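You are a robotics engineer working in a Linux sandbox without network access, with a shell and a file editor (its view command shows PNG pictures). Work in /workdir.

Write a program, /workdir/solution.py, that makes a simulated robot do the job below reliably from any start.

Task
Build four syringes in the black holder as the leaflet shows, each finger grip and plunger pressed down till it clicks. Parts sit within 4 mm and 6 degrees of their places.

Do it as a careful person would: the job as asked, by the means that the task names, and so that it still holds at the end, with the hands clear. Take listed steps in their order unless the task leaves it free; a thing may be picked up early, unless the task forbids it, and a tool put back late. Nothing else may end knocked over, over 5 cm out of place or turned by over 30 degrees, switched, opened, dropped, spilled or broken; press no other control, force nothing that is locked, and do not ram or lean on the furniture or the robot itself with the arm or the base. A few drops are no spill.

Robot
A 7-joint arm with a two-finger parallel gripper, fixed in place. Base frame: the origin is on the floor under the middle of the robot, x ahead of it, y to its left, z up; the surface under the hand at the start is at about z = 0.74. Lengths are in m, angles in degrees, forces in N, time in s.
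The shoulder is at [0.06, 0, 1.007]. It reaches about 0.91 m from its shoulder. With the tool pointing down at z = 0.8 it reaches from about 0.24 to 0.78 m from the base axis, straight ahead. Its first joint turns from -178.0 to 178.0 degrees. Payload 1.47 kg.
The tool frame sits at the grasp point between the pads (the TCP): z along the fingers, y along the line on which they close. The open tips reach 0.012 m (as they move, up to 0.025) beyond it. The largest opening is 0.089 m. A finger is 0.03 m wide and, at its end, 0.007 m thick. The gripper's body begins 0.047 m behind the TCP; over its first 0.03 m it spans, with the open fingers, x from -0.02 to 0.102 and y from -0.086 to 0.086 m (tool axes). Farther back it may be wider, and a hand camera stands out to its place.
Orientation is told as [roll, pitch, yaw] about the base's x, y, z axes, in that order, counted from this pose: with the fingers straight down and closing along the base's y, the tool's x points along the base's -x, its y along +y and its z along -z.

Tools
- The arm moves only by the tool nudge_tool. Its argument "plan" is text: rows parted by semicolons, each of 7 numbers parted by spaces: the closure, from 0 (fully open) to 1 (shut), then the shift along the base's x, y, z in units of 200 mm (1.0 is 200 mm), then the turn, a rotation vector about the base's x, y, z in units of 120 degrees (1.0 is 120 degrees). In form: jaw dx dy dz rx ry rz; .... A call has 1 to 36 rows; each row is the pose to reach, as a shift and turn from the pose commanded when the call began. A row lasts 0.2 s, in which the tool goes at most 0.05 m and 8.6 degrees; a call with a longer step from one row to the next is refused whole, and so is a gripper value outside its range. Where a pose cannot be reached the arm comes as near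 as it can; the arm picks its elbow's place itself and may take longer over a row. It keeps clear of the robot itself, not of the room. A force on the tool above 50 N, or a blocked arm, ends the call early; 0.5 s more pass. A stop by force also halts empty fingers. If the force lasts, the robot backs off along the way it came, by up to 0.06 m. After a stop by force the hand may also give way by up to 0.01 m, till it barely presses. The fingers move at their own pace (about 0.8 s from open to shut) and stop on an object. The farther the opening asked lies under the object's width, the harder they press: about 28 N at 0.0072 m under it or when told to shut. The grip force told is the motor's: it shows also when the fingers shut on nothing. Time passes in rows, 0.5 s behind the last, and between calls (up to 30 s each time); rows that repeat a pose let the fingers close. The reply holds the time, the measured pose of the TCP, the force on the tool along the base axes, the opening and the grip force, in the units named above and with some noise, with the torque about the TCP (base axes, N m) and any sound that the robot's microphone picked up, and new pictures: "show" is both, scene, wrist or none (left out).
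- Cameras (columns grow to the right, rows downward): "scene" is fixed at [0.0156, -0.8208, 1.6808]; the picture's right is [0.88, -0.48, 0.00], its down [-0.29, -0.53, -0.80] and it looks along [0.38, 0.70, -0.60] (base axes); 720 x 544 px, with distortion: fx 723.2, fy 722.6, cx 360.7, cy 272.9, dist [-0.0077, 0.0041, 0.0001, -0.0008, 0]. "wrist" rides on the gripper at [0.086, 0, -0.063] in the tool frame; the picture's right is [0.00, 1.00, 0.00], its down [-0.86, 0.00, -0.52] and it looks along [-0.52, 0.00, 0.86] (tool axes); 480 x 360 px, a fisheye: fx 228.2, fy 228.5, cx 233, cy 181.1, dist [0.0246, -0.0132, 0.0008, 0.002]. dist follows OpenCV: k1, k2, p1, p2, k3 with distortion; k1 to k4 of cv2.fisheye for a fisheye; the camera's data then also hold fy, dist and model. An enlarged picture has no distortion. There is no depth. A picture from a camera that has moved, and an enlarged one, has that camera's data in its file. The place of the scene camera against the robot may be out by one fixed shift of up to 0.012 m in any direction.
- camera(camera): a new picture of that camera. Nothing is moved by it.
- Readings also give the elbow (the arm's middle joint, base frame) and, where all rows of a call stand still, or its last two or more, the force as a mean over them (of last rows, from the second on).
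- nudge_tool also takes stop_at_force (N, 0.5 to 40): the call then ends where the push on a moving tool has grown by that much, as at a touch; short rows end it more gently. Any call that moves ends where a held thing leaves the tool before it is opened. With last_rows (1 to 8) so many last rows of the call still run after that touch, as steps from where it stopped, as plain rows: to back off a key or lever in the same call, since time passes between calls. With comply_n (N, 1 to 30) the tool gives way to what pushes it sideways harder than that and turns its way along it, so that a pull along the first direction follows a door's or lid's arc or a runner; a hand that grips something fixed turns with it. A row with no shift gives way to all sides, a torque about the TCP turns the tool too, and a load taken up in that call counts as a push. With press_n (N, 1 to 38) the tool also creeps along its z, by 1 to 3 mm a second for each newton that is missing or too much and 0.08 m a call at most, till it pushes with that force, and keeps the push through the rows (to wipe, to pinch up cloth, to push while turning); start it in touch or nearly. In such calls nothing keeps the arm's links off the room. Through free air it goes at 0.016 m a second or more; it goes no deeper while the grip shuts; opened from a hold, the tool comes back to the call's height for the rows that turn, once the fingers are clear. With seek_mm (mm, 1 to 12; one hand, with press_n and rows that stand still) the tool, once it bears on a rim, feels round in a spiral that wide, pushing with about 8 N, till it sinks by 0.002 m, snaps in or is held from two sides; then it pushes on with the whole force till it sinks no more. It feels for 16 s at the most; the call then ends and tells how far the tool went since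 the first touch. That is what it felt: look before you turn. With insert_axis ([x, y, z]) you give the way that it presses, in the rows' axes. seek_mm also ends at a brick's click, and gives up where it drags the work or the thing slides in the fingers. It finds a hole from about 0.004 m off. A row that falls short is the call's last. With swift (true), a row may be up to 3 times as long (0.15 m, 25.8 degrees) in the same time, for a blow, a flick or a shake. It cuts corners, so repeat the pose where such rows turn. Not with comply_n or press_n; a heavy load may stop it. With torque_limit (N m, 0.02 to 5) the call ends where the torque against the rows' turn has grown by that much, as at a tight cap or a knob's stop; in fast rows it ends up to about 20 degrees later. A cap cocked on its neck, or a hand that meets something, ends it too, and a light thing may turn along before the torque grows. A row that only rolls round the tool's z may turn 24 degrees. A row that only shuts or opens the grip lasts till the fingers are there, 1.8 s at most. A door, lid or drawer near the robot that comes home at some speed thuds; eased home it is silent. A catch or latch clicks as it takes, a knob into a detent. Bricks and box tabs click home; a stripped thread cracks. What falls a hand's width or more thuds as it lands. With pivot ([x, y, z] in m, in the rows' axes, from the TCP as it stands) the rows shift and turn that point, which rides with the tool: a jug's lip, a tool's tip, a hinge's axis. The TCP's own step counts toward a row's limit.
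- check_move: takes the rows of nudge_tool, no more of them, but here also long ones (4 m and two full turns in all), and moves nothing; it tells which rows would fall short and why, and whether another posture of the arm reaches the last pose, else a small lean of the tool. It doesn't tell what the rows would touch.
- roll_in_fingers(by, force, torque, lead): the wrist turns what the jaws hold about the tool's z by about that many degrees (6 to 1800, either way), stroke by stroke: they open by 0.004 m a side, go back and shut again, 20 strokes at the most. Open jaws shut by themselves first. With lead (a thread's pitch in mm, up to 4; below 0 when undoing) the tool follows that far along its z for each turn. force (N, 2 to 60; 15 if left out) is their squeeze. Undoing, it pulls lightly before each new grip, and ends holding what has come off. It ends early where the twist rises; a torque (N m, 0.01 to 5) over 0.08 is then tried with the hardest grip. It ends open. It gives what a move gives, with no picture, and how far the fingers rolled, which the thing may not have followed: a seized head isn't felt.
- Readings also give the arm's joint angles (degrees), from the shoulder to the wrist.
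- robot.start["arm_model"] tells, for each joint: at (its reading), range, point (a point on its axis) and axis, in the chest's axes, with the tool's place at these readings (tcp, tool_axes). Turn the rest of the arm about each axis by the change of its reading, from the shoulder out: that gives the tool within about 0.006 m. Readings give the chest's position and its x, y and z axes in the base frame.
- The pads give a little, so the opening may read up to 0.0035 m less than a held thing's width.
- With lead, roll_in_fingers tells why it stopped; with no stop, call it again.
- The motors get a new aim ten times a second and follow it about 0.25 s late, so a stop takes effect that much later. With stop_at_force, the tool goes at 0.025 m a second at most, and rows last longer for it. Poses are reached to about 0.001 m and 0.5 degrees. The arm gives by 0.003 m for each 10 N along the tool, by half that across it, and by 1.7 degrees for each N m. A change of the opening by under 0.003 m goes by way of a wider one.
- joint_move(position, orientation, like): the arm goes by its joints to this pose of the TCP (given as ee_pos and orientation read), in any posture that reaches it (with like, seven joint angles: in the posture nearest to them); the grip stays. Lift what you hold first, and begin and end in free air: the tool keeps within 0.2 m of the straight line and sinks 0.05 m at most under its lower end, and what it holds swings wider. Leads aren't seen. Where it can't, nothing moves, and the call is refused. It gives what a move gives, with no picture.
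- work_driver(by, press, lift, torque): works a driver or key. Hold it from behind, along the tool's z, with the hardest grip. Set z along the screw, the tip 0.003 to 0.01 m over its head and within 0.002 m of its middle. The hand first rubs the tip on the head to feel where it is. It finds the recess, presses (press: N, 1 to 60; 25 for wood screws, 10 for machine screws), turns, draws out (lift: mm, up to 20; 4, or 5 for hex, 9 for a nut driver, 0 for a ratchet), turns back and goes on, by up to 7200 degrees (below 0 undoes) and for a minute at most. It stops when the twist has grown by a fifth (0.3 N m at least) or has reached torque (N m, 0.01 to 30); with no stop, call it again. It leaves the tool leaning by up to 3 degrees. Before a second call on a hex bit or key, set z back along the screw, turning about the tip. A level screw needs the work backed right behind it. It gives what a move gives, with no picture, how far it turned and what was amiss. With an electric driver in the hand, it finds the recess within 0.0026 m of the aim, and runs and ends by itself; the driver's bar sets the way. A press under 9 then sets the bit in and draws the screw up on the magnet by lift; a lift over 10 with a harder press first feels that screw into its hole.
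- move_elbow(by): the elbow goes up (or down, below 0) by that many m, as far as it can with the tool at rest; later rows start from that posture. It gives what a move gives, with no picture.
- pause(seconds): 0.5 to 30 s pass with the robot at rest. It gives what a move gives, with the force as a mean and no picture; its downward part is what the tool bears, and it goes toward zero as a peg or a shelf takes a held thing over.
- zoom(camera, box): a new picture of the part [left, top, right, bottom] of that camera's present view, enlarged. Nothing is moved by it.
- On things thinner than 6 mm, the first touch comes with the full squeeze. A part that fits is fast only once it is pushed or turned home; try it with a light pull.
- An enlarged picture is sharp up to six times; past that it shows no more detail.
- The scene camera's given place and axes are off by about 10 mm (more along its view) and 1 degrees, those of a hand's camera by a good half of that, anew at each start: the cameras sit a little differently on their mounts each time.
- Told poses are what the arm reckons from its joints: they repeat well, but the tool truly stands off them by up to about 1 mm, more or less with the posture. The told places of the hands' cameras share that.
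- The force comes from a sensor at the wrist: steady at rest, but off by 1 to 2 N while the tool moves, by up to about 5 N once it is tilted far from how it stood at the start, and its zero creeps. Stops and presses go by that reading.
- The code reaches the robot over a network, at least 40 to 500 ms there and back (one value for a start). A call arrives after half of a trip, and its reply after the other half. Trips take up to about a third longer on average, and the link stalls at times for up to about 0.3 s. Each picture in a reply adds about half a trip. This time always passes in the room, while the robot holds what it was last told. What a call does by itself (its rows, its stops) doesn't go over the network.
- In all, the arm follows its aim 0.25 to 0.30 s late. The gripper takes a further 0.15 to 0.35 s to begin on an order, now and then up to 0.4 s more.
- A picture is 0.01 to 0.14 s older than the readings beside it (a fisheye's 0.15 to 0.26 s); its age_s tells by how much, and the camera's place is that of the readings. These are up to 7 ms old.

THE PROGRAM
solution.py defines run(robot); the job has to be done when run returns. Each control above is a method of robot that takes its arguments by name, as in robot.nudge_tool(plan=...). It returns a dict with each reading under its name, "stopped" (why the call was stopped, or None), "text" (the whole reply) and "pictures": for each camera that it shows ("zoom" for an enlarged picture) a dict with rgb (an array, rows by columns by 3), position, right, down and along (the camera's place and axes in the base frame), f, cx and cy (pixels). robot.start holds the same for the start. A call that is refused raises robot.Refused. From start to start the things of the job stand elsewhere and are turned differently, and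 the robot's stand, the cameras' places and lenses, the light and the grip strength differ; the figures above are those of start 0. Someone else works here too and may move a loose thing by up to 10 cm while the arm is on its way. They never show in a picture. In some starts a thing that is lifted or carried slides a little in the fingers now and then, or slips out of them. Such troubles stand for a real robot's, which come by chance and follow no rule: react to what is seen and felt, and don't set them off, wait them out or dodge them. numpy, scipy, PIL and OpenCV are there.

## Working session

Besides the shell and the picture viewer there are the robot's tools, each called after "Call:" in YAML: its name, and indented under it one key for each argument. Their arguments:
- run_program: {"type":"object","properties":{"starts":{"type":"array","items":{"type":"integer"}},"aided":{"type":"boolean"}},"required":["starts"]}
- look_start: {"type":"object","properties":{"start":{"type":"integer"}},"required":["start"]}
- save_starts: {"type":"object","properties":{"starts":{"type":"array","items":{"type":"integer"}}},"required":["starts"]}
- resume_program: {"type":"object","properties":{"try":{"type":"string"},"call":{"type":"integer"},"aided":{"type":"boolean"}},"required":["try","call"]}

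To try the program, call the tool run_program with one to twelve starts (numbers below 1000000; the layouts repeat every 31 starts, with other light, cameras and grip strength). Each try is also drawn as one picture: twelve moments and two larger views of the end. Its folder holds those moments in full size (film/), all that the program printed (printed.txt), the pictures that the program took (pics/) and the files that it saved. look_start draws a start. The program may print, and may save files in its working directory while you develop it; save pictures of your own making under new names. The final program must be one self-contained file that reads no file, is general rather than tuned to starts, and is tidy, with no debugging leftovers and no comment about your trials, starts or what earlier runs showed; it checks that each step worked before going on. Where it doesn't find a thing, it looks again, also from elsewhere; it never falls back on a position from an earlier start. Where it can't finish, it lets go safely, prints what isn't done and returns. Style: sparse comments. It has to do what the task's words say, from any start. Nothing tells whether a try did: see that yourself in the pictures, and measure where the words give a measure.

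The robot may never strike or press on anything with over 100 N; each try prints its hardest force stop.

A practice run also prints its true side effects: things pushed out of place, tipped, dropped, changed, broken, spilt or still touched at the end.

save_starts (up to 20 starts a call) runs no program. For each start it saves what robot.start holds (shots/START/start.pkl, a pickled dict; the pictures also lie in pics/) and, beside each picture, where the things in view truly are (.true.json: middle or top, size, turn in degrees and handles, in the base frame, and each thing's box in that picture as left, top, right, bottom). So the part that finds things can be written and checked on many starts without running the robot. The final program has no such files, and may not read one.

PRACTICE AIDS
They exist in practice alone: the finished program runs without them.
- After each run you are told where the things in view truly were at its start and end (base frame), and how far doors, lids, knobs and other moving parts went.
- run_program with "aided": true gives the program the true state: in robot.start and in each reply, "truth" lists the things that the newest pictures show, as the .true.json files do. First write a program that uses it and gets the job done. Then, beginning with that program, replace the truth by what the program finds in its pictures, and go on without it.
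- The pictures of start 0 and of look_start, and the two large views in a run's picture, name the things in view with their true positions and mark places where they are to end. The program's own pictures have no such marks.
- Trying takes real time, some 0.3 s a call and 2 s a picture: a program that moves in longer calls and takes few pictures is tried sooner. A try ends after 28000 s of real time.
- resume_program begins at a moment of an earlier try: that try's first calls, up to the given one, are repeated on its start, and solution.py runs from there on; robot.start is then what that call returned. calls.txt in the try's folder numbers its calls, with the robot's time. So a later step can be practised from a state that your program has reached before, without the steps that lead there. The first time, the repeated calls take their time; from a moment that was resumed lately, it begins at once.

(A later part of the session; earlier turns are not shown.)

```bash
cd /workdir; cat src/d_arm.py src/e_move.py src/f_parts.py
```

```text
# ---------------------------------------------------------------- the arm

def upright(yaw, tilt=0.0):
    """Tool axes: fingers down, the camera looking towards `yaw`; tilt raises the camera's side."""
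    return turn(yaw * Z) @ turn(tilt * Y) @ DOWN


def lean_and_yaw(axes):
    lean = axes_along(-axes[..., 2])
    return turn_of(lean), heading((np.swapaxes(lean, -1, -2) @ axes @ DOWN)[..., 0])


class Kinematics:
    def __init__(self, start):
        model, chest = start["arm_model"], frame(start["chest position"], np.transpose(start["chest axes"]))
        self.rest, self.limits = np.radians(model["at"]), np.radians(model["range"])
        self.points, self.axes = apply(chest, model["point"]), unit(model["axis"]) @ chest[:3, :3].T
        self.tool = chest @ frame(model["tcp"], Rotation.from_matrix(np.transpose(model["tool_axes"])).as_matrix())
        self.shoulder = self.points[1]
        self.wrist = apply(np.linalg.inv(self.tool), self.points[6])
        self.span = np.linalg.norm(self.points[3] - self.shoulder) + np.linalg.norm(self.points[5] - self.points[3]) + 0.07

    def forward(self, joints):
        links, chain = frame(self.points, turn(self.axes * (joints - self.rest)[:, None])) @ frame(-self.points), [frame()]
        for link in links:
            chain.append(chain[-1] @ link)
        before = np.array(chain[:-1])
        axes = (before[:, :3, :3] @ self.axes[..., None])[..., 0]
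        points = (before[:, :3, :3] @ self.points[..., None])[..., 0] + before[:, :3, 3]
        return chain[-1] @ self.tool, points, axes

    def bearing(self, pose):
        return heading(pose[..., :3, 3] - self.shoulder)

    def roll(self, pose):
        """About what the last joint reads at this pose, up to whole turns."""
        return wrap(self.bearing(pose) - lean_and_yaw(pose[..., :3, :3])[1] - np.pi)

    def stretch(self, pose):
        """How far the arm is stretched at a pose; 1 is straight."""
        return np.linalg.norm(apply(pose, self.wrist - 0.097 * Z) - self.shoulder, axis=-1) / self.span

    def solve(self, pose):
        """Joint angles for a pose with the elbow up, or None."""
        if self.stretch(pose) > 0.995:
            return None
        joints = np.array([self.bearing(pose), 0.3, 0, 1.5, 0, 1.2, np.clip(self.roll(pose), -2.8, 2.8)])
        low, high = self.limits[:, 0] + 0.12, self.limits[:, 1] - 0.12
        low[3] = 0.45
        for _ in range(40):
            tool, points, axes = self.forward(joints)
            error = np.append(pose[:3, 3] - tool[:3, 3], 0.3 * turn_of(pose[:3, :3] @ tool[:3, :3].T))
            if np.abs(error).max() < 5e-4:
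                return joints
            slopes = np.vstack([np.cross(axes, tool[:3, 3] - points).T, 0.3 * axes.T])
            for _ in range(2):
                step = slopes.T @ np.linalg.solve(slopes @ slopes.T + 1e-4 * np.eye(6), error)
                slopes = slopes * ~(((joints <= low) & (step < 0)) | ((joints >= high) & (step > 0)))
            joints = np.clip(joints + step * min(1, 0.4 / np.abs(step).max(initial=1e-9)), low, high)
        return None


class Arm:
    def __init__(self, robot):
        self.robot, self.kinematics = robot, Kinematics(robot.start)
        self.reading, self.lens = robot.start, robot.start["pictures"]["wrist"]
        self.aim, self.opening = self.pose, min(robot.start["width"], MAX_OPEN)
        self.mount = np.zeros(7)
        self.lens_pose = np.linalg.inv(self.pose) @ frame(self.lens["position"], self.view(self.lens).told_axes)
        self.clicks = 0

    @property
    def pose(self):
        turned = Rotation.from_euler("xyz", self.reading["orientation"], degrees=True).as_matrix()
        return frame(self.reading["ee_pos"], turned @ DOWN)

    @property
    def joints(self):
        return np.radians(self.reading["joint angles"])

    @property
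    def width(self):
        return self.reading["width"]

    def note(self, reply):
        self.reading = reply
        self.clicks += "snap" in str(reply.get("heard"))

    def plan(self, poses):
        rows = np.column_stack([np.full(len(poses), np.clip(1 - self.opening / MAX_OPEN, 0, 1)),
                                (poses[:, :3, 3] - self.aim[:3, 3]) / 0.2,
                                np.degrees(turn_of(poses[:, :3, :3] @ self.aim[:3, :3].T)) / 120])
        return ";".join(" ".join(f"{value:.5f}" for value in row) for row in rows)

    def follow(self, corners, step=0.04, **options):
        """Moves through the poses; gives the reason if it was stopped on the way."""
        poses = between([self.aim, *corners, corners[-1]], step)[1:]
        while len(poses):
            swing = np.linalg.norm(turn_of(poses[:36, :3, :3] @ self.aim[:3, :3].T), axis=1)
            count = np.argmax(np.append(swing > 2.9, True))
            rows, poses = poses[:count], poses[count:]
            self.note(self.robot.nudge_tool(plan=self.plan(rows), **options))
            off = np.linalg.norm(self.pose[:3, 3] - rows[-1, :3, 3])
            if self.reading["stopped"] or (off > 0.004 and np.linalg.norm(self.reading["wrist_force"]) < 3):
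                self.aim = self.pose
                return self.reading["stopped"] or "fell short"
            self.aim = rows[-1]
        return None

    def go(self, corners, **options):
        stopped = self.follow(corners, **options)
        if stopped:
            raise Trouble(stopped)

    def set_opening(self, width):
        if abs(width - self.opening) > 1e-4:
            self.opening = width
            self.note(self.robot.nudge_tool(plan=self.plan(np.array([self.aim] * 3))))

    def rest(self):
        self.note(self.robot.pause(seconds=0.5))
        self.aim = twisted(self.aim, 0.4 * twist_between(self.aim, self.pose), 0 * Z)

    def swing_to(self, pose, joints):
        angles = Rotation.from_matrix(pose[:3, :3] @ DOWN).as_euler("xyz", degrees=True)
        try:
            self.note(self.robot.joint_move(position=pose[:3, 3].tolist(), orientation=angles.tolist(),
                                            like=np.degrees(joints).tolist()))
        except self.robot.Refused:
            return False
        arrived = not self.reading["stopped"] and np.linalg.norm(self.pose[:3, 3] - pose[:3, 3]) < 0.004
        self.aim = pose if arrived else self.pose
        return arrived

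    def view(self, picture):
        return View(picture, self.mount, self.pose, self.width)

    def picture(self):
        return self.view(self.robot.camera(camera="wrist")["pictures"]["wrist"])

    def blank(self):
        """The present view without taking a picture, to aim an enlarged one."""
        pose = self.pose @ self.lens_pose
        return self.view(dict(self.lens, position=pose[:3, 3], right=pose[:3, 0], down=pose[:3, 1], along=pose[:3, 2]))

    def enlarge(self, middle, half):
        size = np.array(self.lens["rgb"].shape[1::-1])
        half = min(half, size[1] / 2)
        middle = np.clip(middle, half, size - half)
        box = np.round([*(middle - half), *(middle + half)]).astype(int).tolist()
        return self.view(self.robot.zoom(camera="wrist", box=box)["pictures"]["zoom"])

    def close_up(self, points, border=0.008):
        view = self.blank()
        pixels = view.project(points)
        extra = border * view.focal[0] / np.linalg.norm(points.mean(0) - view.eye)
        return self.enlarge((pixels.min(0) + pixels.max(0)) / 2, max(40, np.ptp(pixels, axis=0).max() / 2 + extra))

    def panorama(self, points, tile=120):
        """The plain picture, and a sharp one of the part of it that holds the points."""
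        whole = self.picture()
        pixels = whole.project(points)
        pixels = pixels[whole.sees(pixels)]
        if not len(pixels):
            return whole, whole
        low, span = pixels.min(0), np.ptp(pixels, axis=0) + 1
        counts = np.ceil(span / tile)
        low = low - (counts * tile - span) / 2
        cells, shares = np.unique((pixels - low) // tile, axis=0, return_counts=True)
        cells = cells[shares >= min(shares.max(), 0.02 * len(pixels))]
        return whole, stitched(whole, [self.enlarge(low + (cell + 0.5) * tile, tile / 2 + 1) for cell in cells], 4)


# ---------------------------------------------------------------- getting about

def viewpoint(target, azimuth, slant, height, tilt=0.0):
    """The tool pose from which the camera sees a target `height` below it, `slant` off the vertical."""
    axes = upright(azimuth, tilt)
    eye = target + height * (Z - np.tan(slant) * turn(azimuth * Z) @ X)
    return frame(eye - axes @ LENS, axes)


def between(corners, spacing):
    """Poses along straight moves from corner to corner."""
    poses = [corners[0]]
    for start, goal in zip(corners, corners[1:]):
        twist = twist_between(start, goal)
        count = int(max(np.linalg.norm(twist[:3]) / spacing, np.linalg.norm(twist[3:]) / 0.14)) + 1
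        poses += [twisted(start, twist * (i + 1) / count, 0 * Z) for i in range(count)]
    return np.array(poses)


class Mover(Arm):
    """Moves the hand up out of the parts, across above them and down again."""

    def __init__(self, robot):
        super().__init__(robot)
        self.table = TABLE
        self.solids = []
        self.load = np.zeros((0, 3))

    def body(self):
        return np.vstack([hand_points(self.width), self.load])

    def raised(self, pose, body, extra=0.0):
        return shifted(pose, max(0, self.table + CEILING + extra - apply(pose, body)[:, 2].min()) * Z)

    def drawn_in(self, pose, pull):
        out = (pose[:3, 3] - self.kinematics.shoulder) * (1, 1, 0)
        return shifted(pose, -unit(out) * np.clip(np.linalg.norm(out) - 0.33, 0, pull))

    def space(self, poses, body):
        return room(self.solids, apply(poses, body)).min(-1)

    def possible(self, pose, body):
        return self.space(pose, body) > 0 and self.kinematics.solve(pose) is not None

    def options(self, tools, costs, body):
        """Indices of the tool poses that are free and within reach, the most comfortable first."""
        lean, roll = angle_between(tools[:, :3, 2], -Z), np.abs(self.kinematics.roll(tools))
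        lowest, stretch = (tools[:, 2, :3] @ body.T).min(1) + tools[:, 2, 3], self.kinematics.stretch(tools)
        kept = np.flatnonzero((lean < MAX_LEAN) & (roll < 2.85) & (lowest > self.table + 0.0012) & (stretch < 0.995))
        if not len(kept):
            return
        space = np.concatenate([self.space(tools[some], body) for some in np.array_split(kept, len(kept) // 60 + 1)])
        costs = costs + lean ** 2 + 2 * np.maximum(roll - 2.3, 0) + 30 * np.maximum(stretch - 0.95, 0)
        costs = costs[kept] + 1.5 * np.maximum(1 - space / 0.02, 0)
        for i in kept[space > 0][np.argsort(costs[space > 0])][:120]:
            if self.kinematics.solve(tools[i]) is not None:
                yield i

    def way_up(self, pose, body):
        """Corners that lead from a pose to above the parts, or None."""
        top, least = self.raised(pose, body), min(0.004, self.space(pose, body)) - 0.001
        for lift, pull in itertools.product((0.03, 0.005), (0, 0.02, 0.04, 0.07, 0.11)):
            corners = [pose, shifted(pose, min(lift, top[2, 3] - pose[2, 3]) * Z), self.drawn_in(top, pull)]
            if (self.kinematics.stretch(corners[-1]) < max(0.975, self.kinematics.stretch(pose) + 0.001)
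                    and self.space(between(corners, 0.015), body).min() > least
                    and all(self.kinematics.solve(corner) is not None for corner in corners[1:])):
                return corners
        return None

    def crossing(self, ends, rolls, body):
        """Poses between two ends that keep the last joint off its limit."""
        shoulder, states = self.kinematics.shoulder, []
        for pose, near in zip(ends, rolls):
            states.append([np.linalg.norm((pose[:3, 3] - shoulder)[:2]), self.kinematics.bearing(pose), pose[2, 3],
                           near + wrap(self.kinematics.roll(pose) - near), *lean_and_yaw(pose[:3, :3])[0]])
        change = np.abs(np.diff(states, axis=0)[0])
        count = int(max(np.linalg.norm(change[:3] * (1, 0.7, 1)) / 0.04, (change[1] + change[3:].sum()) / 0.13)) + 2
        return [self.raised(frame((shoulder[0] + r * np.cos(bearing), shoulder[1] + r * np.sin(bearing), z),
                                  turn(lean) @ upright(bearing - roll - np.pi)), body)
                for r, bearing, z, roll, *lean in np.linspace(*states, count)]

    def cross(self, goal):
        """Rises and goes over to a pose above the parts; tells whether the arm got there."""
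        body = self.body()
        up = self.way_up(self.aim, body) or [self.aim, self.raised(self.aim, body)]
        rolls = self.joints[6], self.kinematics.solve(goal)[6]
        for pull, extra in ((0, 0), (0.04, 0.02), (0.1, 0.04), (0.2, 0.08), (0.3, 0.14)):
            across = self.crossing([self.drawn_in(self.raised(end, body, extra), pull) for end in (up[-1], goal)],
                                   rolls, body)
            if all(self.possible(pose, body) for pose in across[1:-1:2]):
                break
        stopped = self.follow(up[1:] + across + [goal])
        if stopped and "short" not in stopped:
            raise Trouble(stopped)
        return not stopped

    def unwind(self):
        """Brings the arm to its plain posture, high above the table."""
        bearing = self.kinematics.bearing(self.pose)
        home = frame(self.kinematics.shoulder * (1, 1, 0) + 0.42 * turn(bearing * Z) @ X + (self.table + 0.33) * Z,
                     upright(bearing - np.clip(self.joints[6], -2.2, 2.2) - np.pi))
        self.cross(home)
        if self.pose[2, 3] > self.table + 0.28:
            self.swing_to(home, self.kinematics.solve(home))

    def travel(self, goal):
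        down = self.way_up(goal, self.body())
        if down is None:
            raise Trouble("there is no free way")
        if not self.cross(down[-1]) or np.abs(self.joints[[0, 2, 4]]).max() > 2.0:
            self.unwind()
            if not self.cross(down[-1]):
                raise Trouble("the arm fell short")
        if np.abs(down[-1] - goal).max() > 1e-4:
            self.go(down[-2::-1], step=0.02)
        self.rest()


# ---------------------------------------------------------------- the parts

Hold = collections.namedtuple("Hold", "pose width gape")


def pinches(width, levels, swings, pads, spins):
    """Poses of a part in the tool's frame, and their costs.

    The pads touch it at a level of its axis, which is swung about their line of closing;
    `pads` lists where on them they do so, as side, depth and cost.
    """
    poses, costs = [], []
    for level, swing, (side, depth, cost) in itertools.product(levels, np.radians(swings), pads):
        pinch = frame((side, 0, finger_reach(width) - depth), turn(swing * Y) @ DOWN) @ frame(-level * Z)
        poses.append(pinch @ frame(axes=turn(np.outer(spins, Z))))
        costs.append(np.full(len(spins), cost + swing ** 2 + 20 * abs(level - levels[0])))
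    return width, np.concatenate(poses), np.concatenate(costs)


class Part:
    """A part and where it was last seen.

    Each kind tells how it is found, measured and held, how high it sits in the holder (`seat`),
    how far above that it is just clear (`entry`), how far below that it is caught (`play`) and
    how far above that it is measured (`rise`). A fit under `faint` is none; over `plain` it is the best.
    """
    faint, plain = 0.6, 0.9

    def __init__(self, pose):
        self.pose, self.failed = pose, []
        self.sure = self.clicked = False
        self.corrections = 0

    @property
    def middle(self):
        return apply(self.pose, self.pivot)

    @property
    def points(self):
        return apply(self.pose, self.hull)

    def gap(self, other):
        return np.linalg.norm(self.middle - other.middle)

    def fit(self, views, table=None, guesses=()):
        """Measures the part anew, from other guesses too if need be; tells whether it is there."""
        finds = [self.refined(views, self.pose, table)]
        if finds[0][1] < self.plain:
            finds += [self.refined(views, pose, table) for pose in (*guesses, *self.nearby(views, table))]
        pose, quality = max(finds, key=lambda find: find[1])
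        if quality > self.faint:
            self.move_to(pose)
        return quality > self.faint

    def fit_seated(self, view, table, seat):
        """Measures the part on its way into a seat or in it; tells whether it is there."""
        before = self.pose
        if self.fit([view], table, [shifted(seat, z * Z) for z in np.arange(0, self.entry, 0.012)]):
            off = self.middle - apply(seat, self.pivot)
            if np.linalg.norm(off[:2]) < 0.012 and -0.006 < off[2] < self.entry + 0.006:
                return True
        self.pose = before
        return False


class Rod(Part):
    """A long part; it is pinched by the rim of its head, or by its body to be laid elsewhere."""
    pivot, spins = MIDDLE, np.radians(np.arange(0, 360, 15))

    def solids(self):
        return [Solid(self.pose, self.length / 2 * Z, (self.radius, self.length / 2), 0.004),
                Solid(self.pose, (self.length - 0.002) * Z, (self.head, 0.002), 0.004)]

    def holds(self):
        spins = self.spins - heading(self.pose[2, :2])
        pads = [(0, 0.013, 0)] + [(side * x, depth, cost) for side in (-1, 1)
                                  for x, depth, cost in ((0.005, 0.009, 0.4), (0.009, 0.006, 0.9))]
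        yield pinches(2 * self.head, [self.length - 0.0015], (-90, -15, 0, 15, 30, 45, 60, 90), pads, spins)
        yield pinches(2 * self.radius, (0.06, 0.045, 0.075, 0.033, 0.085), (-90, -75, 75, 90), [(0, 0.007, 0)], spins)

    def ups(self, hold):
        """Its own directions that can point up when it is put down from a hold."""
        towards = unit(-hold.pose[2, :3] * (1, 1, 0) + 1e-6 * X)
        return Z, unit(towards + (self.head - self.radius) / 0.085 * Z)

    def move_to(self, pose):
        """Takes a new pose, but not its spin, which means nothing."""
        axes = self.pose[:3, :3]
        self.pose = frame(pose[:3, 3], axes @ axes_along(axes.T @ pose[:3, 2]))


class Barrel(Rod):
    name, length, radius, head, looks = "barrel", BARREL_LEN, BARREL_R, FLANGE_R, 2
    seat, entry, play, rise = PLATE, SOCKET_TOP - PLATE, 0.01, 0.04
    hull = revolved(BARREL_PROFILE)
    faint, plain = 0.42, 0.7

    @staticmethod
    def find(views, sharp, table, wanted):
        finds = [find for view in sharp for find in find_barrels([view], table, wanted)]
        return distinct(finds, MIDDLE, 0.018, 0.15)

    def nearby(self, views, table):
        def near(places):
            return np.linalg.norm((places - self.middle)[:, :2], axis=1) < 0.035
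        return [] if table is None else [pose for pose, _ in find_barrels(views, table, near, 40000, 10)]

    @staticmethod
    def refined(views, pose, table):
        return settle_barrel(views, pose, table, 4)

    def fit_seated(self, view, table, seat):
        pose, score = seated_barrel(view, seat)
        if score > 0.3:
            self.move_to(pose)
        return score > 0.3


class Plunger(Rod):
    name, length, radius, head, looks = "plunger", PLUNGER_LEN, 0.008, DISC_R, 1
    seat, entry, play, rise = PLATE + PLUNGER_SEAT, BARREL_LEN + GRIP_H - GRIP_SINK - PLUNGER_SEAT, 0.008, 0.04
    hull = revolved([(0, 0.007), (0.004, 0.009), (0.05, 0.008), (0.107, DISC_R), (PLUNGER_LEN, DISC_R)])

    @staticmethod
    def find(views, sharp, table, wanted):
        return find_plungers(views, table, wanted)

    def nearby(self, views, table):
        return [climb(plunger_score(views), self.pose, self.freedom(table) * 0.7, MIDDLE, 6, 100)[0]]

    def racked(self, table):
        return table is not None and self.pose[2, 2] > 0.98

    def freedom(self, table):
        return np.array((0.006, 0.006, 0.002, 0.005, 0.005, 0.5) if self.racked(table) else (0.006,) * 3 + (0.12, 0.12, 0.5))

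    def refined(self, views, pose, table):
        shape = PLUNGER_HEAD if self.racked(table) else PLUNGER_SHAPE
        return max((fit_outline(views, shape, pose @ frame(axes=turn(spin * Z)), self.freedom(table))
                    for spin in (0, 0.5, 1)), key=lambda fit: fit[1])


class Grip(Part):
    name, pivot, spins, looks = "finger grip", GRIP_H / 2 * Z, np.radians((90, 270)), 1
    seat, entry, play, rise = PLATE + BARREL_LEN - GRIP_SINK, GRIP_SINK, 0.0025, 0.07
    hull = np.vstack([cylinder(GRIP_R, 0, GRIP_H)[::3], box_points((-WING, -0.008, 0), (WING, 0.008, GRIP_H), 1)])

    def solids(self):
        return [Solid(self.pose, self.pivot, (GRIP_R, GRIP_H / 2), 0.003),
                Solid(self.pose, self.pivot, (WING, 0.008, GRIP_H / 2), 0.003)]

    def holds(self):
        pads = [(0, 0.0034, 0)] + [(side * 0.008, depth, cost) for side in (-1, 1)
                                   for depth, cost in ((0.0014, 0.5), (0, 0.9))]
        for width, spins in ((2 * GRIP_R, (0, 16, 32, 148, 164)), (2 * WING, (90,))):
            yield pinches(width, [GRIP_H / 2], (-28, -14, 0, 14, 28), pads, np.radians(np.add.outer(spins, (0, 180)).ravel()))

    def ups(self, hold):
        return Z,

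    def move_to(self, pose):
        self.pose = pose

    @staticmethod
    def find(views, sharp, table, wanted):
        return find_grips(views, table, wanted)

    def nearby(self, views, table):
        return [climb(grip_score(views), self.pose, (0.004, 0.004, 0.001, 0, 0, 0.4), self.pivot, 6, 100)[0]]

    @staticmethod
    def refined(views, pose, table):
        return fit_outline(views, GRIP_SHAPE, pose, np.array((0.006,) * 3 + (0.1, 0.1, 0.2)))


KINDS = Barrel, Grip, Plunger
```

```bash
cd /workdir; cat src/g_bench.py src/h_plan.py
```

```text
# ---------------------------------------------------------------- knowing the bench

# The last joint's angle, the pair of sockets, the slant, height and tilt of each look at the holder.
HOLDER_LOOKS = [(-135, 1, 35, 0.22, 0), (-90, 1, 45, 0.2, -20), (-45, 1, 10, 0.22, 15), (0, 1, 15, 0.22, 0),
                (45, -1, 25, 0.3, 0), (90, -1, 5, 0.24, 25), (135, -1, 35, 0.22, 0)]
# The camera's place and direction in the holder's frame, and whether a sharp picture is taken there.
STATIONS = [(-0.15, -0.02, -70, False), (-0.1, 0.42, -50, True), (-0.05, -0.1, 72, True),
            (-0.15, 0.16, 65, False), (-0.12, -0.36, 35, False)]


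class Bench:
    """Finds the holder, the parts and what stands in the way."""

    def __init__(self, robot):
        self.arm = Mover(robot)
        self.holder = None
        self.fixtures = {}
        self.loose, self.lost = [], []
        self.built = {y: [] for y in SOCKETS}
        self.surveys = 0

    def seat_of(self, kind, socket, spin=np.pi / 2):
        return self.holder @ frame((0, socket, kind.seat), turn(spin * Z))

    def mind(self, but=(), more=()):
        """Has the arm keep clear of everything but the given parts, and of some more solids."""
        parts = self.loose + [part for stack in self.built.values() for part in stack]
        self.arm.solids = [solid for solids in (*self.fixtures.values(), more) for solid in solids]
        self.arm.solids += [solid for part in parts if part not in but for solid in part.solids()]

    def loose_of(self, kind):
        return [part for part in self.loose if isinstance(part, kind)]

    def missing(self, kind):
        return sum(len(stack) <= KINDS.index(kind) for stack in self.built.values())

    def spot_holder(self):
        arm, views = self.arm, [self.arm.view(self.arm.lens)]
        for look in ((0.6, -1.0), (-0.5, 1.0), (-1.1, 0.4), (0, 1.3), (0, -1.3), (1.2, -0.3)):
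            bearing, yaw = look + RNG.uniform(-0.15, 0.15, 2)
            arm.travel(frame(arm.kinematics.shoulder + turn(bearing * Z) @ (0.33, 0, 0.08), upright(yaw)))
            views.append(arm.picture())
            if len(views) > 2:
                holder, score = find_holder(views[-4:], arm.table)
                if score > 0.32 - 0.02 * len(views):
                    return holder
        raise Trouble("the holder is not in sight")

    def calibrate(self):
        """Measures the holder and, by it, how the camera sits on the hand."""
        arm, holder, views = self.arm, self.spot_holder(), []
        walls = [Solid(holder, (0.57, 0, 0.5), (0.1, 1, 0.5), 0.01), Solid(holder, (0, 0.78, 0.5), (1, 0.1, 0.5), 0.01)]
        self.fixtures = dict(walls=walls, leaflet=[Solid(holder, (0.34, 0, 0.14), (0.17, 0.32, 0.14), 0)])
        self.mind()
        if abs(arm.joints[2]) > 0.4:
            arm.unwind()
        sign = 1 if arm.joints[6] < 0 else -1
        for roll, side, slant, height, tilt in HOLDER_LOOKS:
            pair = HOLDER_SHAPE[2:] if sign * side > 0 else HOLDER_SHAPE[:2]
            points = apply(holder, np.vstack([points for points, _ in pair]))
            azimuth = heading(points.mean(0) - arm.kinematics.shoulder) - sign * np.radians(roll) - np.pi
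            pose = arm.raised(viewpoint(points.mean(0), azimuth, np.radians(slant), height, np.radians(tilt)), arm.body())
            if arm.possible(pose, arm.body()):
                arm.travel(pose)
                views.append(arm.close_up(points, 0.02))
        if len(views) < 3:
            raise Trouble("the holder is out of reach")
        holder, share = fit_outline(views, HOLDER_SHAPE, holder, np.array([0.03, 0.03, 0.002, 0.002, 0.002, 0.1]),
                                    (0.03, 0.012, 0.003, 0.003, 0.0015, 0.001, 0.001), [0.006] * 3 + [0.01] * 4)
        if share < 0.6:
            arm.mount[:] = 0
            raise Trouble("the holder does not look as it should")
        self.holder, arm.table = frame(holder[:3, 3], turn(heading(holder[:3, 0]) * Z)), holder[2, 3]
        self.fixtures["holder"] = [Solid(self.holder, PLATE / 2 * Z, (0.036, 0.187, PLATE / 2), 0.001)] + [
            Solid(self.holder, (0, y, SOCKET_TOP / 2), (SOCKET_R, SOCKET_TOP / 2), 0.002) for y in SOCKETS]

    def note_furniture(self, views):
        for pose, _ in find_leaflet(views, self.holder):
            board = pose @ frame(axes=axes_along(LEAFLET_LEAN))
            self.fixtures["leaflet"] = [Solid(board, (0.1, 0, 0.15), (0.1, 0.21, 0.15), 0.006)]
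        for pose, _ in find_stand(views, self.holder):
            self.fixtures["stand"] = [Solid(pose, 0.004 * Z, (0.034, 0.106, 0.004), 0.003),
                                      Solid(pose, 0.0275 * Z, (0.022, 0.099, 0.0275), 0.003)]
        self.fixtures["cases"] = [Solid(pose, 0.043 * Z, (0.07, 0.125, 0.043), 0.015)
                                  for pose, _ in find_cases(views, self.holder)]

    def note_parts(self, kind, views, sharp, wanted):
        """Adds what looks like parts of a kind; they are checked from close by before use."""
        self.loose = [part for part in self.loose if part.sure or not isinstance(part, kind)]
        finds = [kind(pose) for pose, _ in kind.find(views, sharp, self.arm.table, wanted)]
        self.loose += [part for part in finds if not self.known(part)][:self.missing(kind) + 4]
        if kind is Plunger and "rack" not in self.fixtures:
            self.fixtures["rack"] = [Solid(shifted(part.pose, -RACK_FLOOR * Z), 0.0155 * Z, (0.043, 0.0155), 0.002)
                                     for part in self.loose_of(kind)[:4] if part.pose[2, 2] > 0.98]

    def known(self, part):
        others = [other for other in self.loose if other.sure] + [other for stack in self.built.values() for other in stack]
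        return any(type(other) is type(part) and other is not part and part.gap(other) < 0.018 for other in others)

    def on_table(self, places):
        x, y, _ = apply(np.linalg.inv(self.holder), places).T
        in_front = self.fixtures["leaflet"][0].room(places) > -0.03
        in_reach = np.linalg.norm((places - self.arm.kinematics.shoulder)[:, :2], axis=1) < 0.93
        return (x > -0.38) & (x < 0.42) & (y > -0.55) & (y < 0.66) & in_front & in_reach

    def survey(self, kinds):
        """Looks over the whole table, from other places each time."""
        arm, views, sharp = self.arm, [], []
        wide = min(self.surveys, 1)
        region = apply(self.holder, list(itertools.product(np.arange(-0.2 - 0.15 * wide, 0.26 + 0.1 * wide, 0.03),
                                                           np.arange(-0.2 - 0.3 * wide, 0.54 + 0.1 * wide, 0.03), (0, 0.1))))
        self.mind()
        for x, y, azimuth, enlarged in STATIONS[::1 if arm.joints[6] < 0 else -1]:
            x, y, azimuth = (x, y, azimuth) + wide * RNG.uniform(-1, 1, 3) * (0.08, 0.1, 25)
            pose = viewpoint(apply(self.holder, (x, y, 0)), heading(self.holder[:3, 0]) + np.radians(azimuth), 0, 0.38)
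            poses = [arm.drawn_in(pose, pull) for pull in np.arange(0, 0.21, 0.04)]
            pose = next((pose for pose in poses if arm.possible(pose, arm.body())), None)
            if pose is None:
                continue
            arm.travel(pose)
            if Barrel in kinds and (enlarged or wide):
                whole, fine = arm.panorama(region)
                sharp.append(fine)
            else:
                whole = arm.picture()
            views.append(whole)
        if not views:
            raise Trouble("the table cannot be looked over")
        self.surveys += 1
        self.note_furniture(views)
        for kind in kinds:
            self.note_parts(kind, views, sharp, self.on_table)

    def go_and_see(self, part, before=(), height=0.2, ignore=()):
        """Takes the camera to where it has a free view of a part, unlike the views before."""
        arm, body, target = self.arm, self.arm.body(), part.middle
        self.mind([part, *ignore])
        tools = np.array([arm.raised(viewpoint(target, azimuth, slant, height), body)
                          for azimuth in np.radians(np.arange(0, 360, 24) + RNG.uniform(0, 24))
                          for slant in np.radians((32, 42, 54))])
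        eyes = apply(tools, LENS)
        sights = part.points[::8, None] + np.linspace(0.15, 0.7, 8)[:, None] * (eyes[:, None, None] - part.points[::8, None])
        costs = 3 * (room(arm.solids, sights).min(2) < -0.002).mean(1) + 3 * np.linalg.norm(eyes - target, axis=1)
        costs += 0.1 * np.abs(arm.kinematics.roll(tools) - arm.joints[6])
        if isinstance(part, Rod):
            costs += 10 * np.maximum(np.abs(unit(eyes - target) @ part.pose[:3, 2]) - 0.78, 0)
        for view in before:
            costs += 3 * np.maximum(0.8 - angle_between(eyes - target, view.eye - target), 0)
        best = next(arm.options(tools, costs, body), None)
        if best is None:
            raise Trouble(f"a {part.name} cannot be seen from close by")
        self.mind()
        arm.travel(tools[best])

    def inspect(self, part):
        """Makes sure of a part, or forgets it."""
        views = []
        try:
            while len(views) <= part.looks:
                self.go_and_see(part, views)
                views.append(self.arm.close_up(part.points, 0.02))
                if len(views) >= part.looks and part.fit(views, self.arm.table):
                    part.sure = not self.known(part)
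                    break
        finally:
            if not part.sure:
                self.loose.remove(part)
                self.lost += [part] * bool(part.failed)

    def confirm(self, socket):
        """Looks from where the hand is whether a socket's topmost part is there; gives the picture."""
        stack = self.built[socket]
        seat = self.seat_of(type(stack[-1]), socket)
        top = apply(seat, stack[-1].hull)
        points = np.vstack([top, stack[-1].points, apply(self.seat_of(Grip, socket), Grip.hull)])
        view = self.arm.close_up(points[points[:, 2] > self.arm.table + 0.08], 0.012)
        stack[-1].sure = all(part.fit_seated(view, self.arm.table, self.seat_of(type(part), socket))
                             for part in stack[:0:-1] or stack)
        return view

    def check(self, socket):
        """Makes sure of a socket's topmost part, or counts it as lost."""
        stack, views = self.built[socket], []
        while not stack[-1].sure and len(views) < 3:
            self.go_and_see(Grip(self.seat_of(Grip, socket)), views, 0.17, stack)
            views.append(self.confirm(socket))
        if not stack[-1].sure:
            self.lost.append(stack.pop())
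            for part in stack:
                part.sure = False
            raise Trouble(f"a {self.lost[-1].name} is not in its place")

    def look_around(self, lost):
        """Searches near the place where a part was last."""
        def near(places):
            return self.on_table(places) & (np.linalg.norm((places - lost.middle)[:, :2], axis=1) < 0.2)
        spot = Grip(frame((*lost.middle[:2], self.arm.table)))
        region = spot.middle + np.array(list(itertools.product(*[np.linspace(-0.13, 0.13, 9)] * 2, (0, 0.1))))
        views, sharp = [], []
        while len(views) < 2:
            self.go_and_see(spot, views, 0.3)
            whole, fine = self.arm.panorama(region, 100)
            views.append(whole)
            sharp.append(fine)
        self.note_parts(type(lost), sharp, sharp, near)


# ---------------------------------------------------------------- choosing holds and places

class Planner(Bench):
    def open_sockets(self, kind):
        return [y for y, stack in self.built.items() if len(stack) == KINDS.index(kind) and (not stack or stack[-1].sure)]

    def can_leave(self, tool, hand, load):
        """Whether the empty hand can come and go along its axis, and the laden one rise."""
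        arm, hover = self.arm, backed(tool, HOVER)
        return (arm.space(between([hover, tool], 0.012), hand).min() > 0 and arm.possible(hover, hand)
                and arm.way_up(hover, hand) and arm.way_up(tool, np.vstack([hand, load])))

    def plan_seat(self, part, hold):
        """The best (socket, pose) for a part that is held so, or None."""
        arm, kind, hand = self.arm, type(part), hand_points(hold.width, hold.width + 0.01)
        others = [other.middle[:2] for other in self.loose_of(kind) if other is not part]

        def crowding(socket):
            gaps = np.linalg.norm(np.reshape(others, (-1, 2)) - apply(self.holder, socket * Y)[:2], axis=1)
            return 12 * np.maximum(0.15 - gaps, 0).sum() + RNG.uniform(0, 0.1 + 0.5 * len(part.failed))

        for socket in sorted(self.open_sockets(kind), key=crowding):
            seats = np.array([self.seat_of(kind, socket, spin) for spin in kind.spins])
            tools = seats @ np.linalg.inv(hold.pose)
            costs = RNG.uniform(0, 0.1 + 0.5 * len(part.failed), len(tools))
            costs += 0.1 * np.abs(arm.kinematics.roll(tools)) + 0.4 * (tools[:, :3, 0] @ self.holder[:3, 1]) ** 4
            self.mind([part, *self.built[socket][-1:]])
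            for i in itertools.islice(arm.options(tools, costs, hand), 6):
                above = shifted(tools[i], (part.entry + part.rise) * Z)
                if (arm.possible(backed(tools[i], HOVER), hand)
                        and arm.way_up(above, np.vstack([hand, apply(hold.pose, part.hull)]))):
                    return socket, seats[i]
        return None

    def picks(self, part, ignore=(), more=()):
        """The holds by which a part can be taken from where it is, best first."""
        for width, poses, costs in part.holds():
            hand, tools = hand_points(width, width + 0.01), part.pose @ np.linalg.inv(poses)
            for tool in part.failed:
                costs = costs + 3 * np.maximum(1 - np.linalg.norm(tools[:, :3, :3] - tool[:3, :3], axis=(1, 2)), 0)
            self.mind([part, *ignore], more)
            for i in itertools.islice(self.arm.options(tools, costs, hand), 40):
                self.mind([part, *ignore], more)
                if self.can_leave(tools[i], hand, apply(poses[i], part.hull)):
                    spare = np.clip(self.arm.space(tools[i], hand) - 0.003, 0, 0.005)
                    yield Hold(poses[i], width, width + 0.01 + 2 * spare)

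    def plan_pick(self, part):
        """The best hold by which a part can be both taken and seated, or None."""
        holds = (hold for hold in self.picks(part) if angle_between(hold.pose[:3, 2], -Z) < MAX_LEAN)
        return next((hold for hold in itertools.islice(holds, 12) if self.plan_seat(part, hold)), None)

    def handy(self, part):
        """Whether a part can be taken and seated with the wrist well off its limit."""
        hold = self.plan_pick(part)
        return hold is not None and abs(self.arm.kinematics.roll(part.pose @ np.linalg.inv(hold.pose))) < 2.2

    def cramped(self, grip):
        """Whether barrels in all the sockets would leave too little room to take a grip."""
        barrels = [Solid(self.holder, (0, y, 0.06), (FLANGE_R, 0.06), 0.008) for y in SOCKETS]
        return next(self.picks(grip, self.loose_of(Barrel), barrels), None) is None

    def free_places(self, part, hold):
        """Poses in which a held part can rest on a clear stretch of the table, best first."""
        arm, hand = self.arm, hand_points(hold.width, hold.width + 0.01)
        self.mind()
        spots = apply(self.holder, list(itertools.product(np.arange(-0.28, 0.13, 0.03), np.arange(-0.4, 0.5, 0.03), [0.01])))
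        reach = np.linalg.norm((spots - arm.kinematics.shoulder)[:, :2], axis=1)
        clear = room(arm.solids, spots[:, None] + circle(0.06, 0, 8)).min(1)
        costs = 30 * np.maximum(0.08 - clear, 0) + 8 * np.abs(reach - 0.38) + np.linalg.norm(spots - part.middle, axis=1)
        poses, prices = [], []
        for i, up, yaw in itertools.product(np.argsort(costs)[:12], part.ups(hold), np.radians(np.arange(0, 360, 30))):
            axes = turn(yaw * Z) @ axes_along(up).T
            poses.append(frame((*(spots[i] - axes @ part.pivot)[:2], arm.table - (part.hull @ axes[2]).min()), axes))
            prices.append(costs[i] + RNG.uniform())
        tools = np.array(poses) @ np.linalg.inv(hold.pose)
        for i in arm.options(shifted(tools, 0.002 * Z), np.array(prices), hand):
            self.mind()
            if self.can_leave(tools[i], hand, apply(hold.pose, part.hull)):
                yield poses[i]
```

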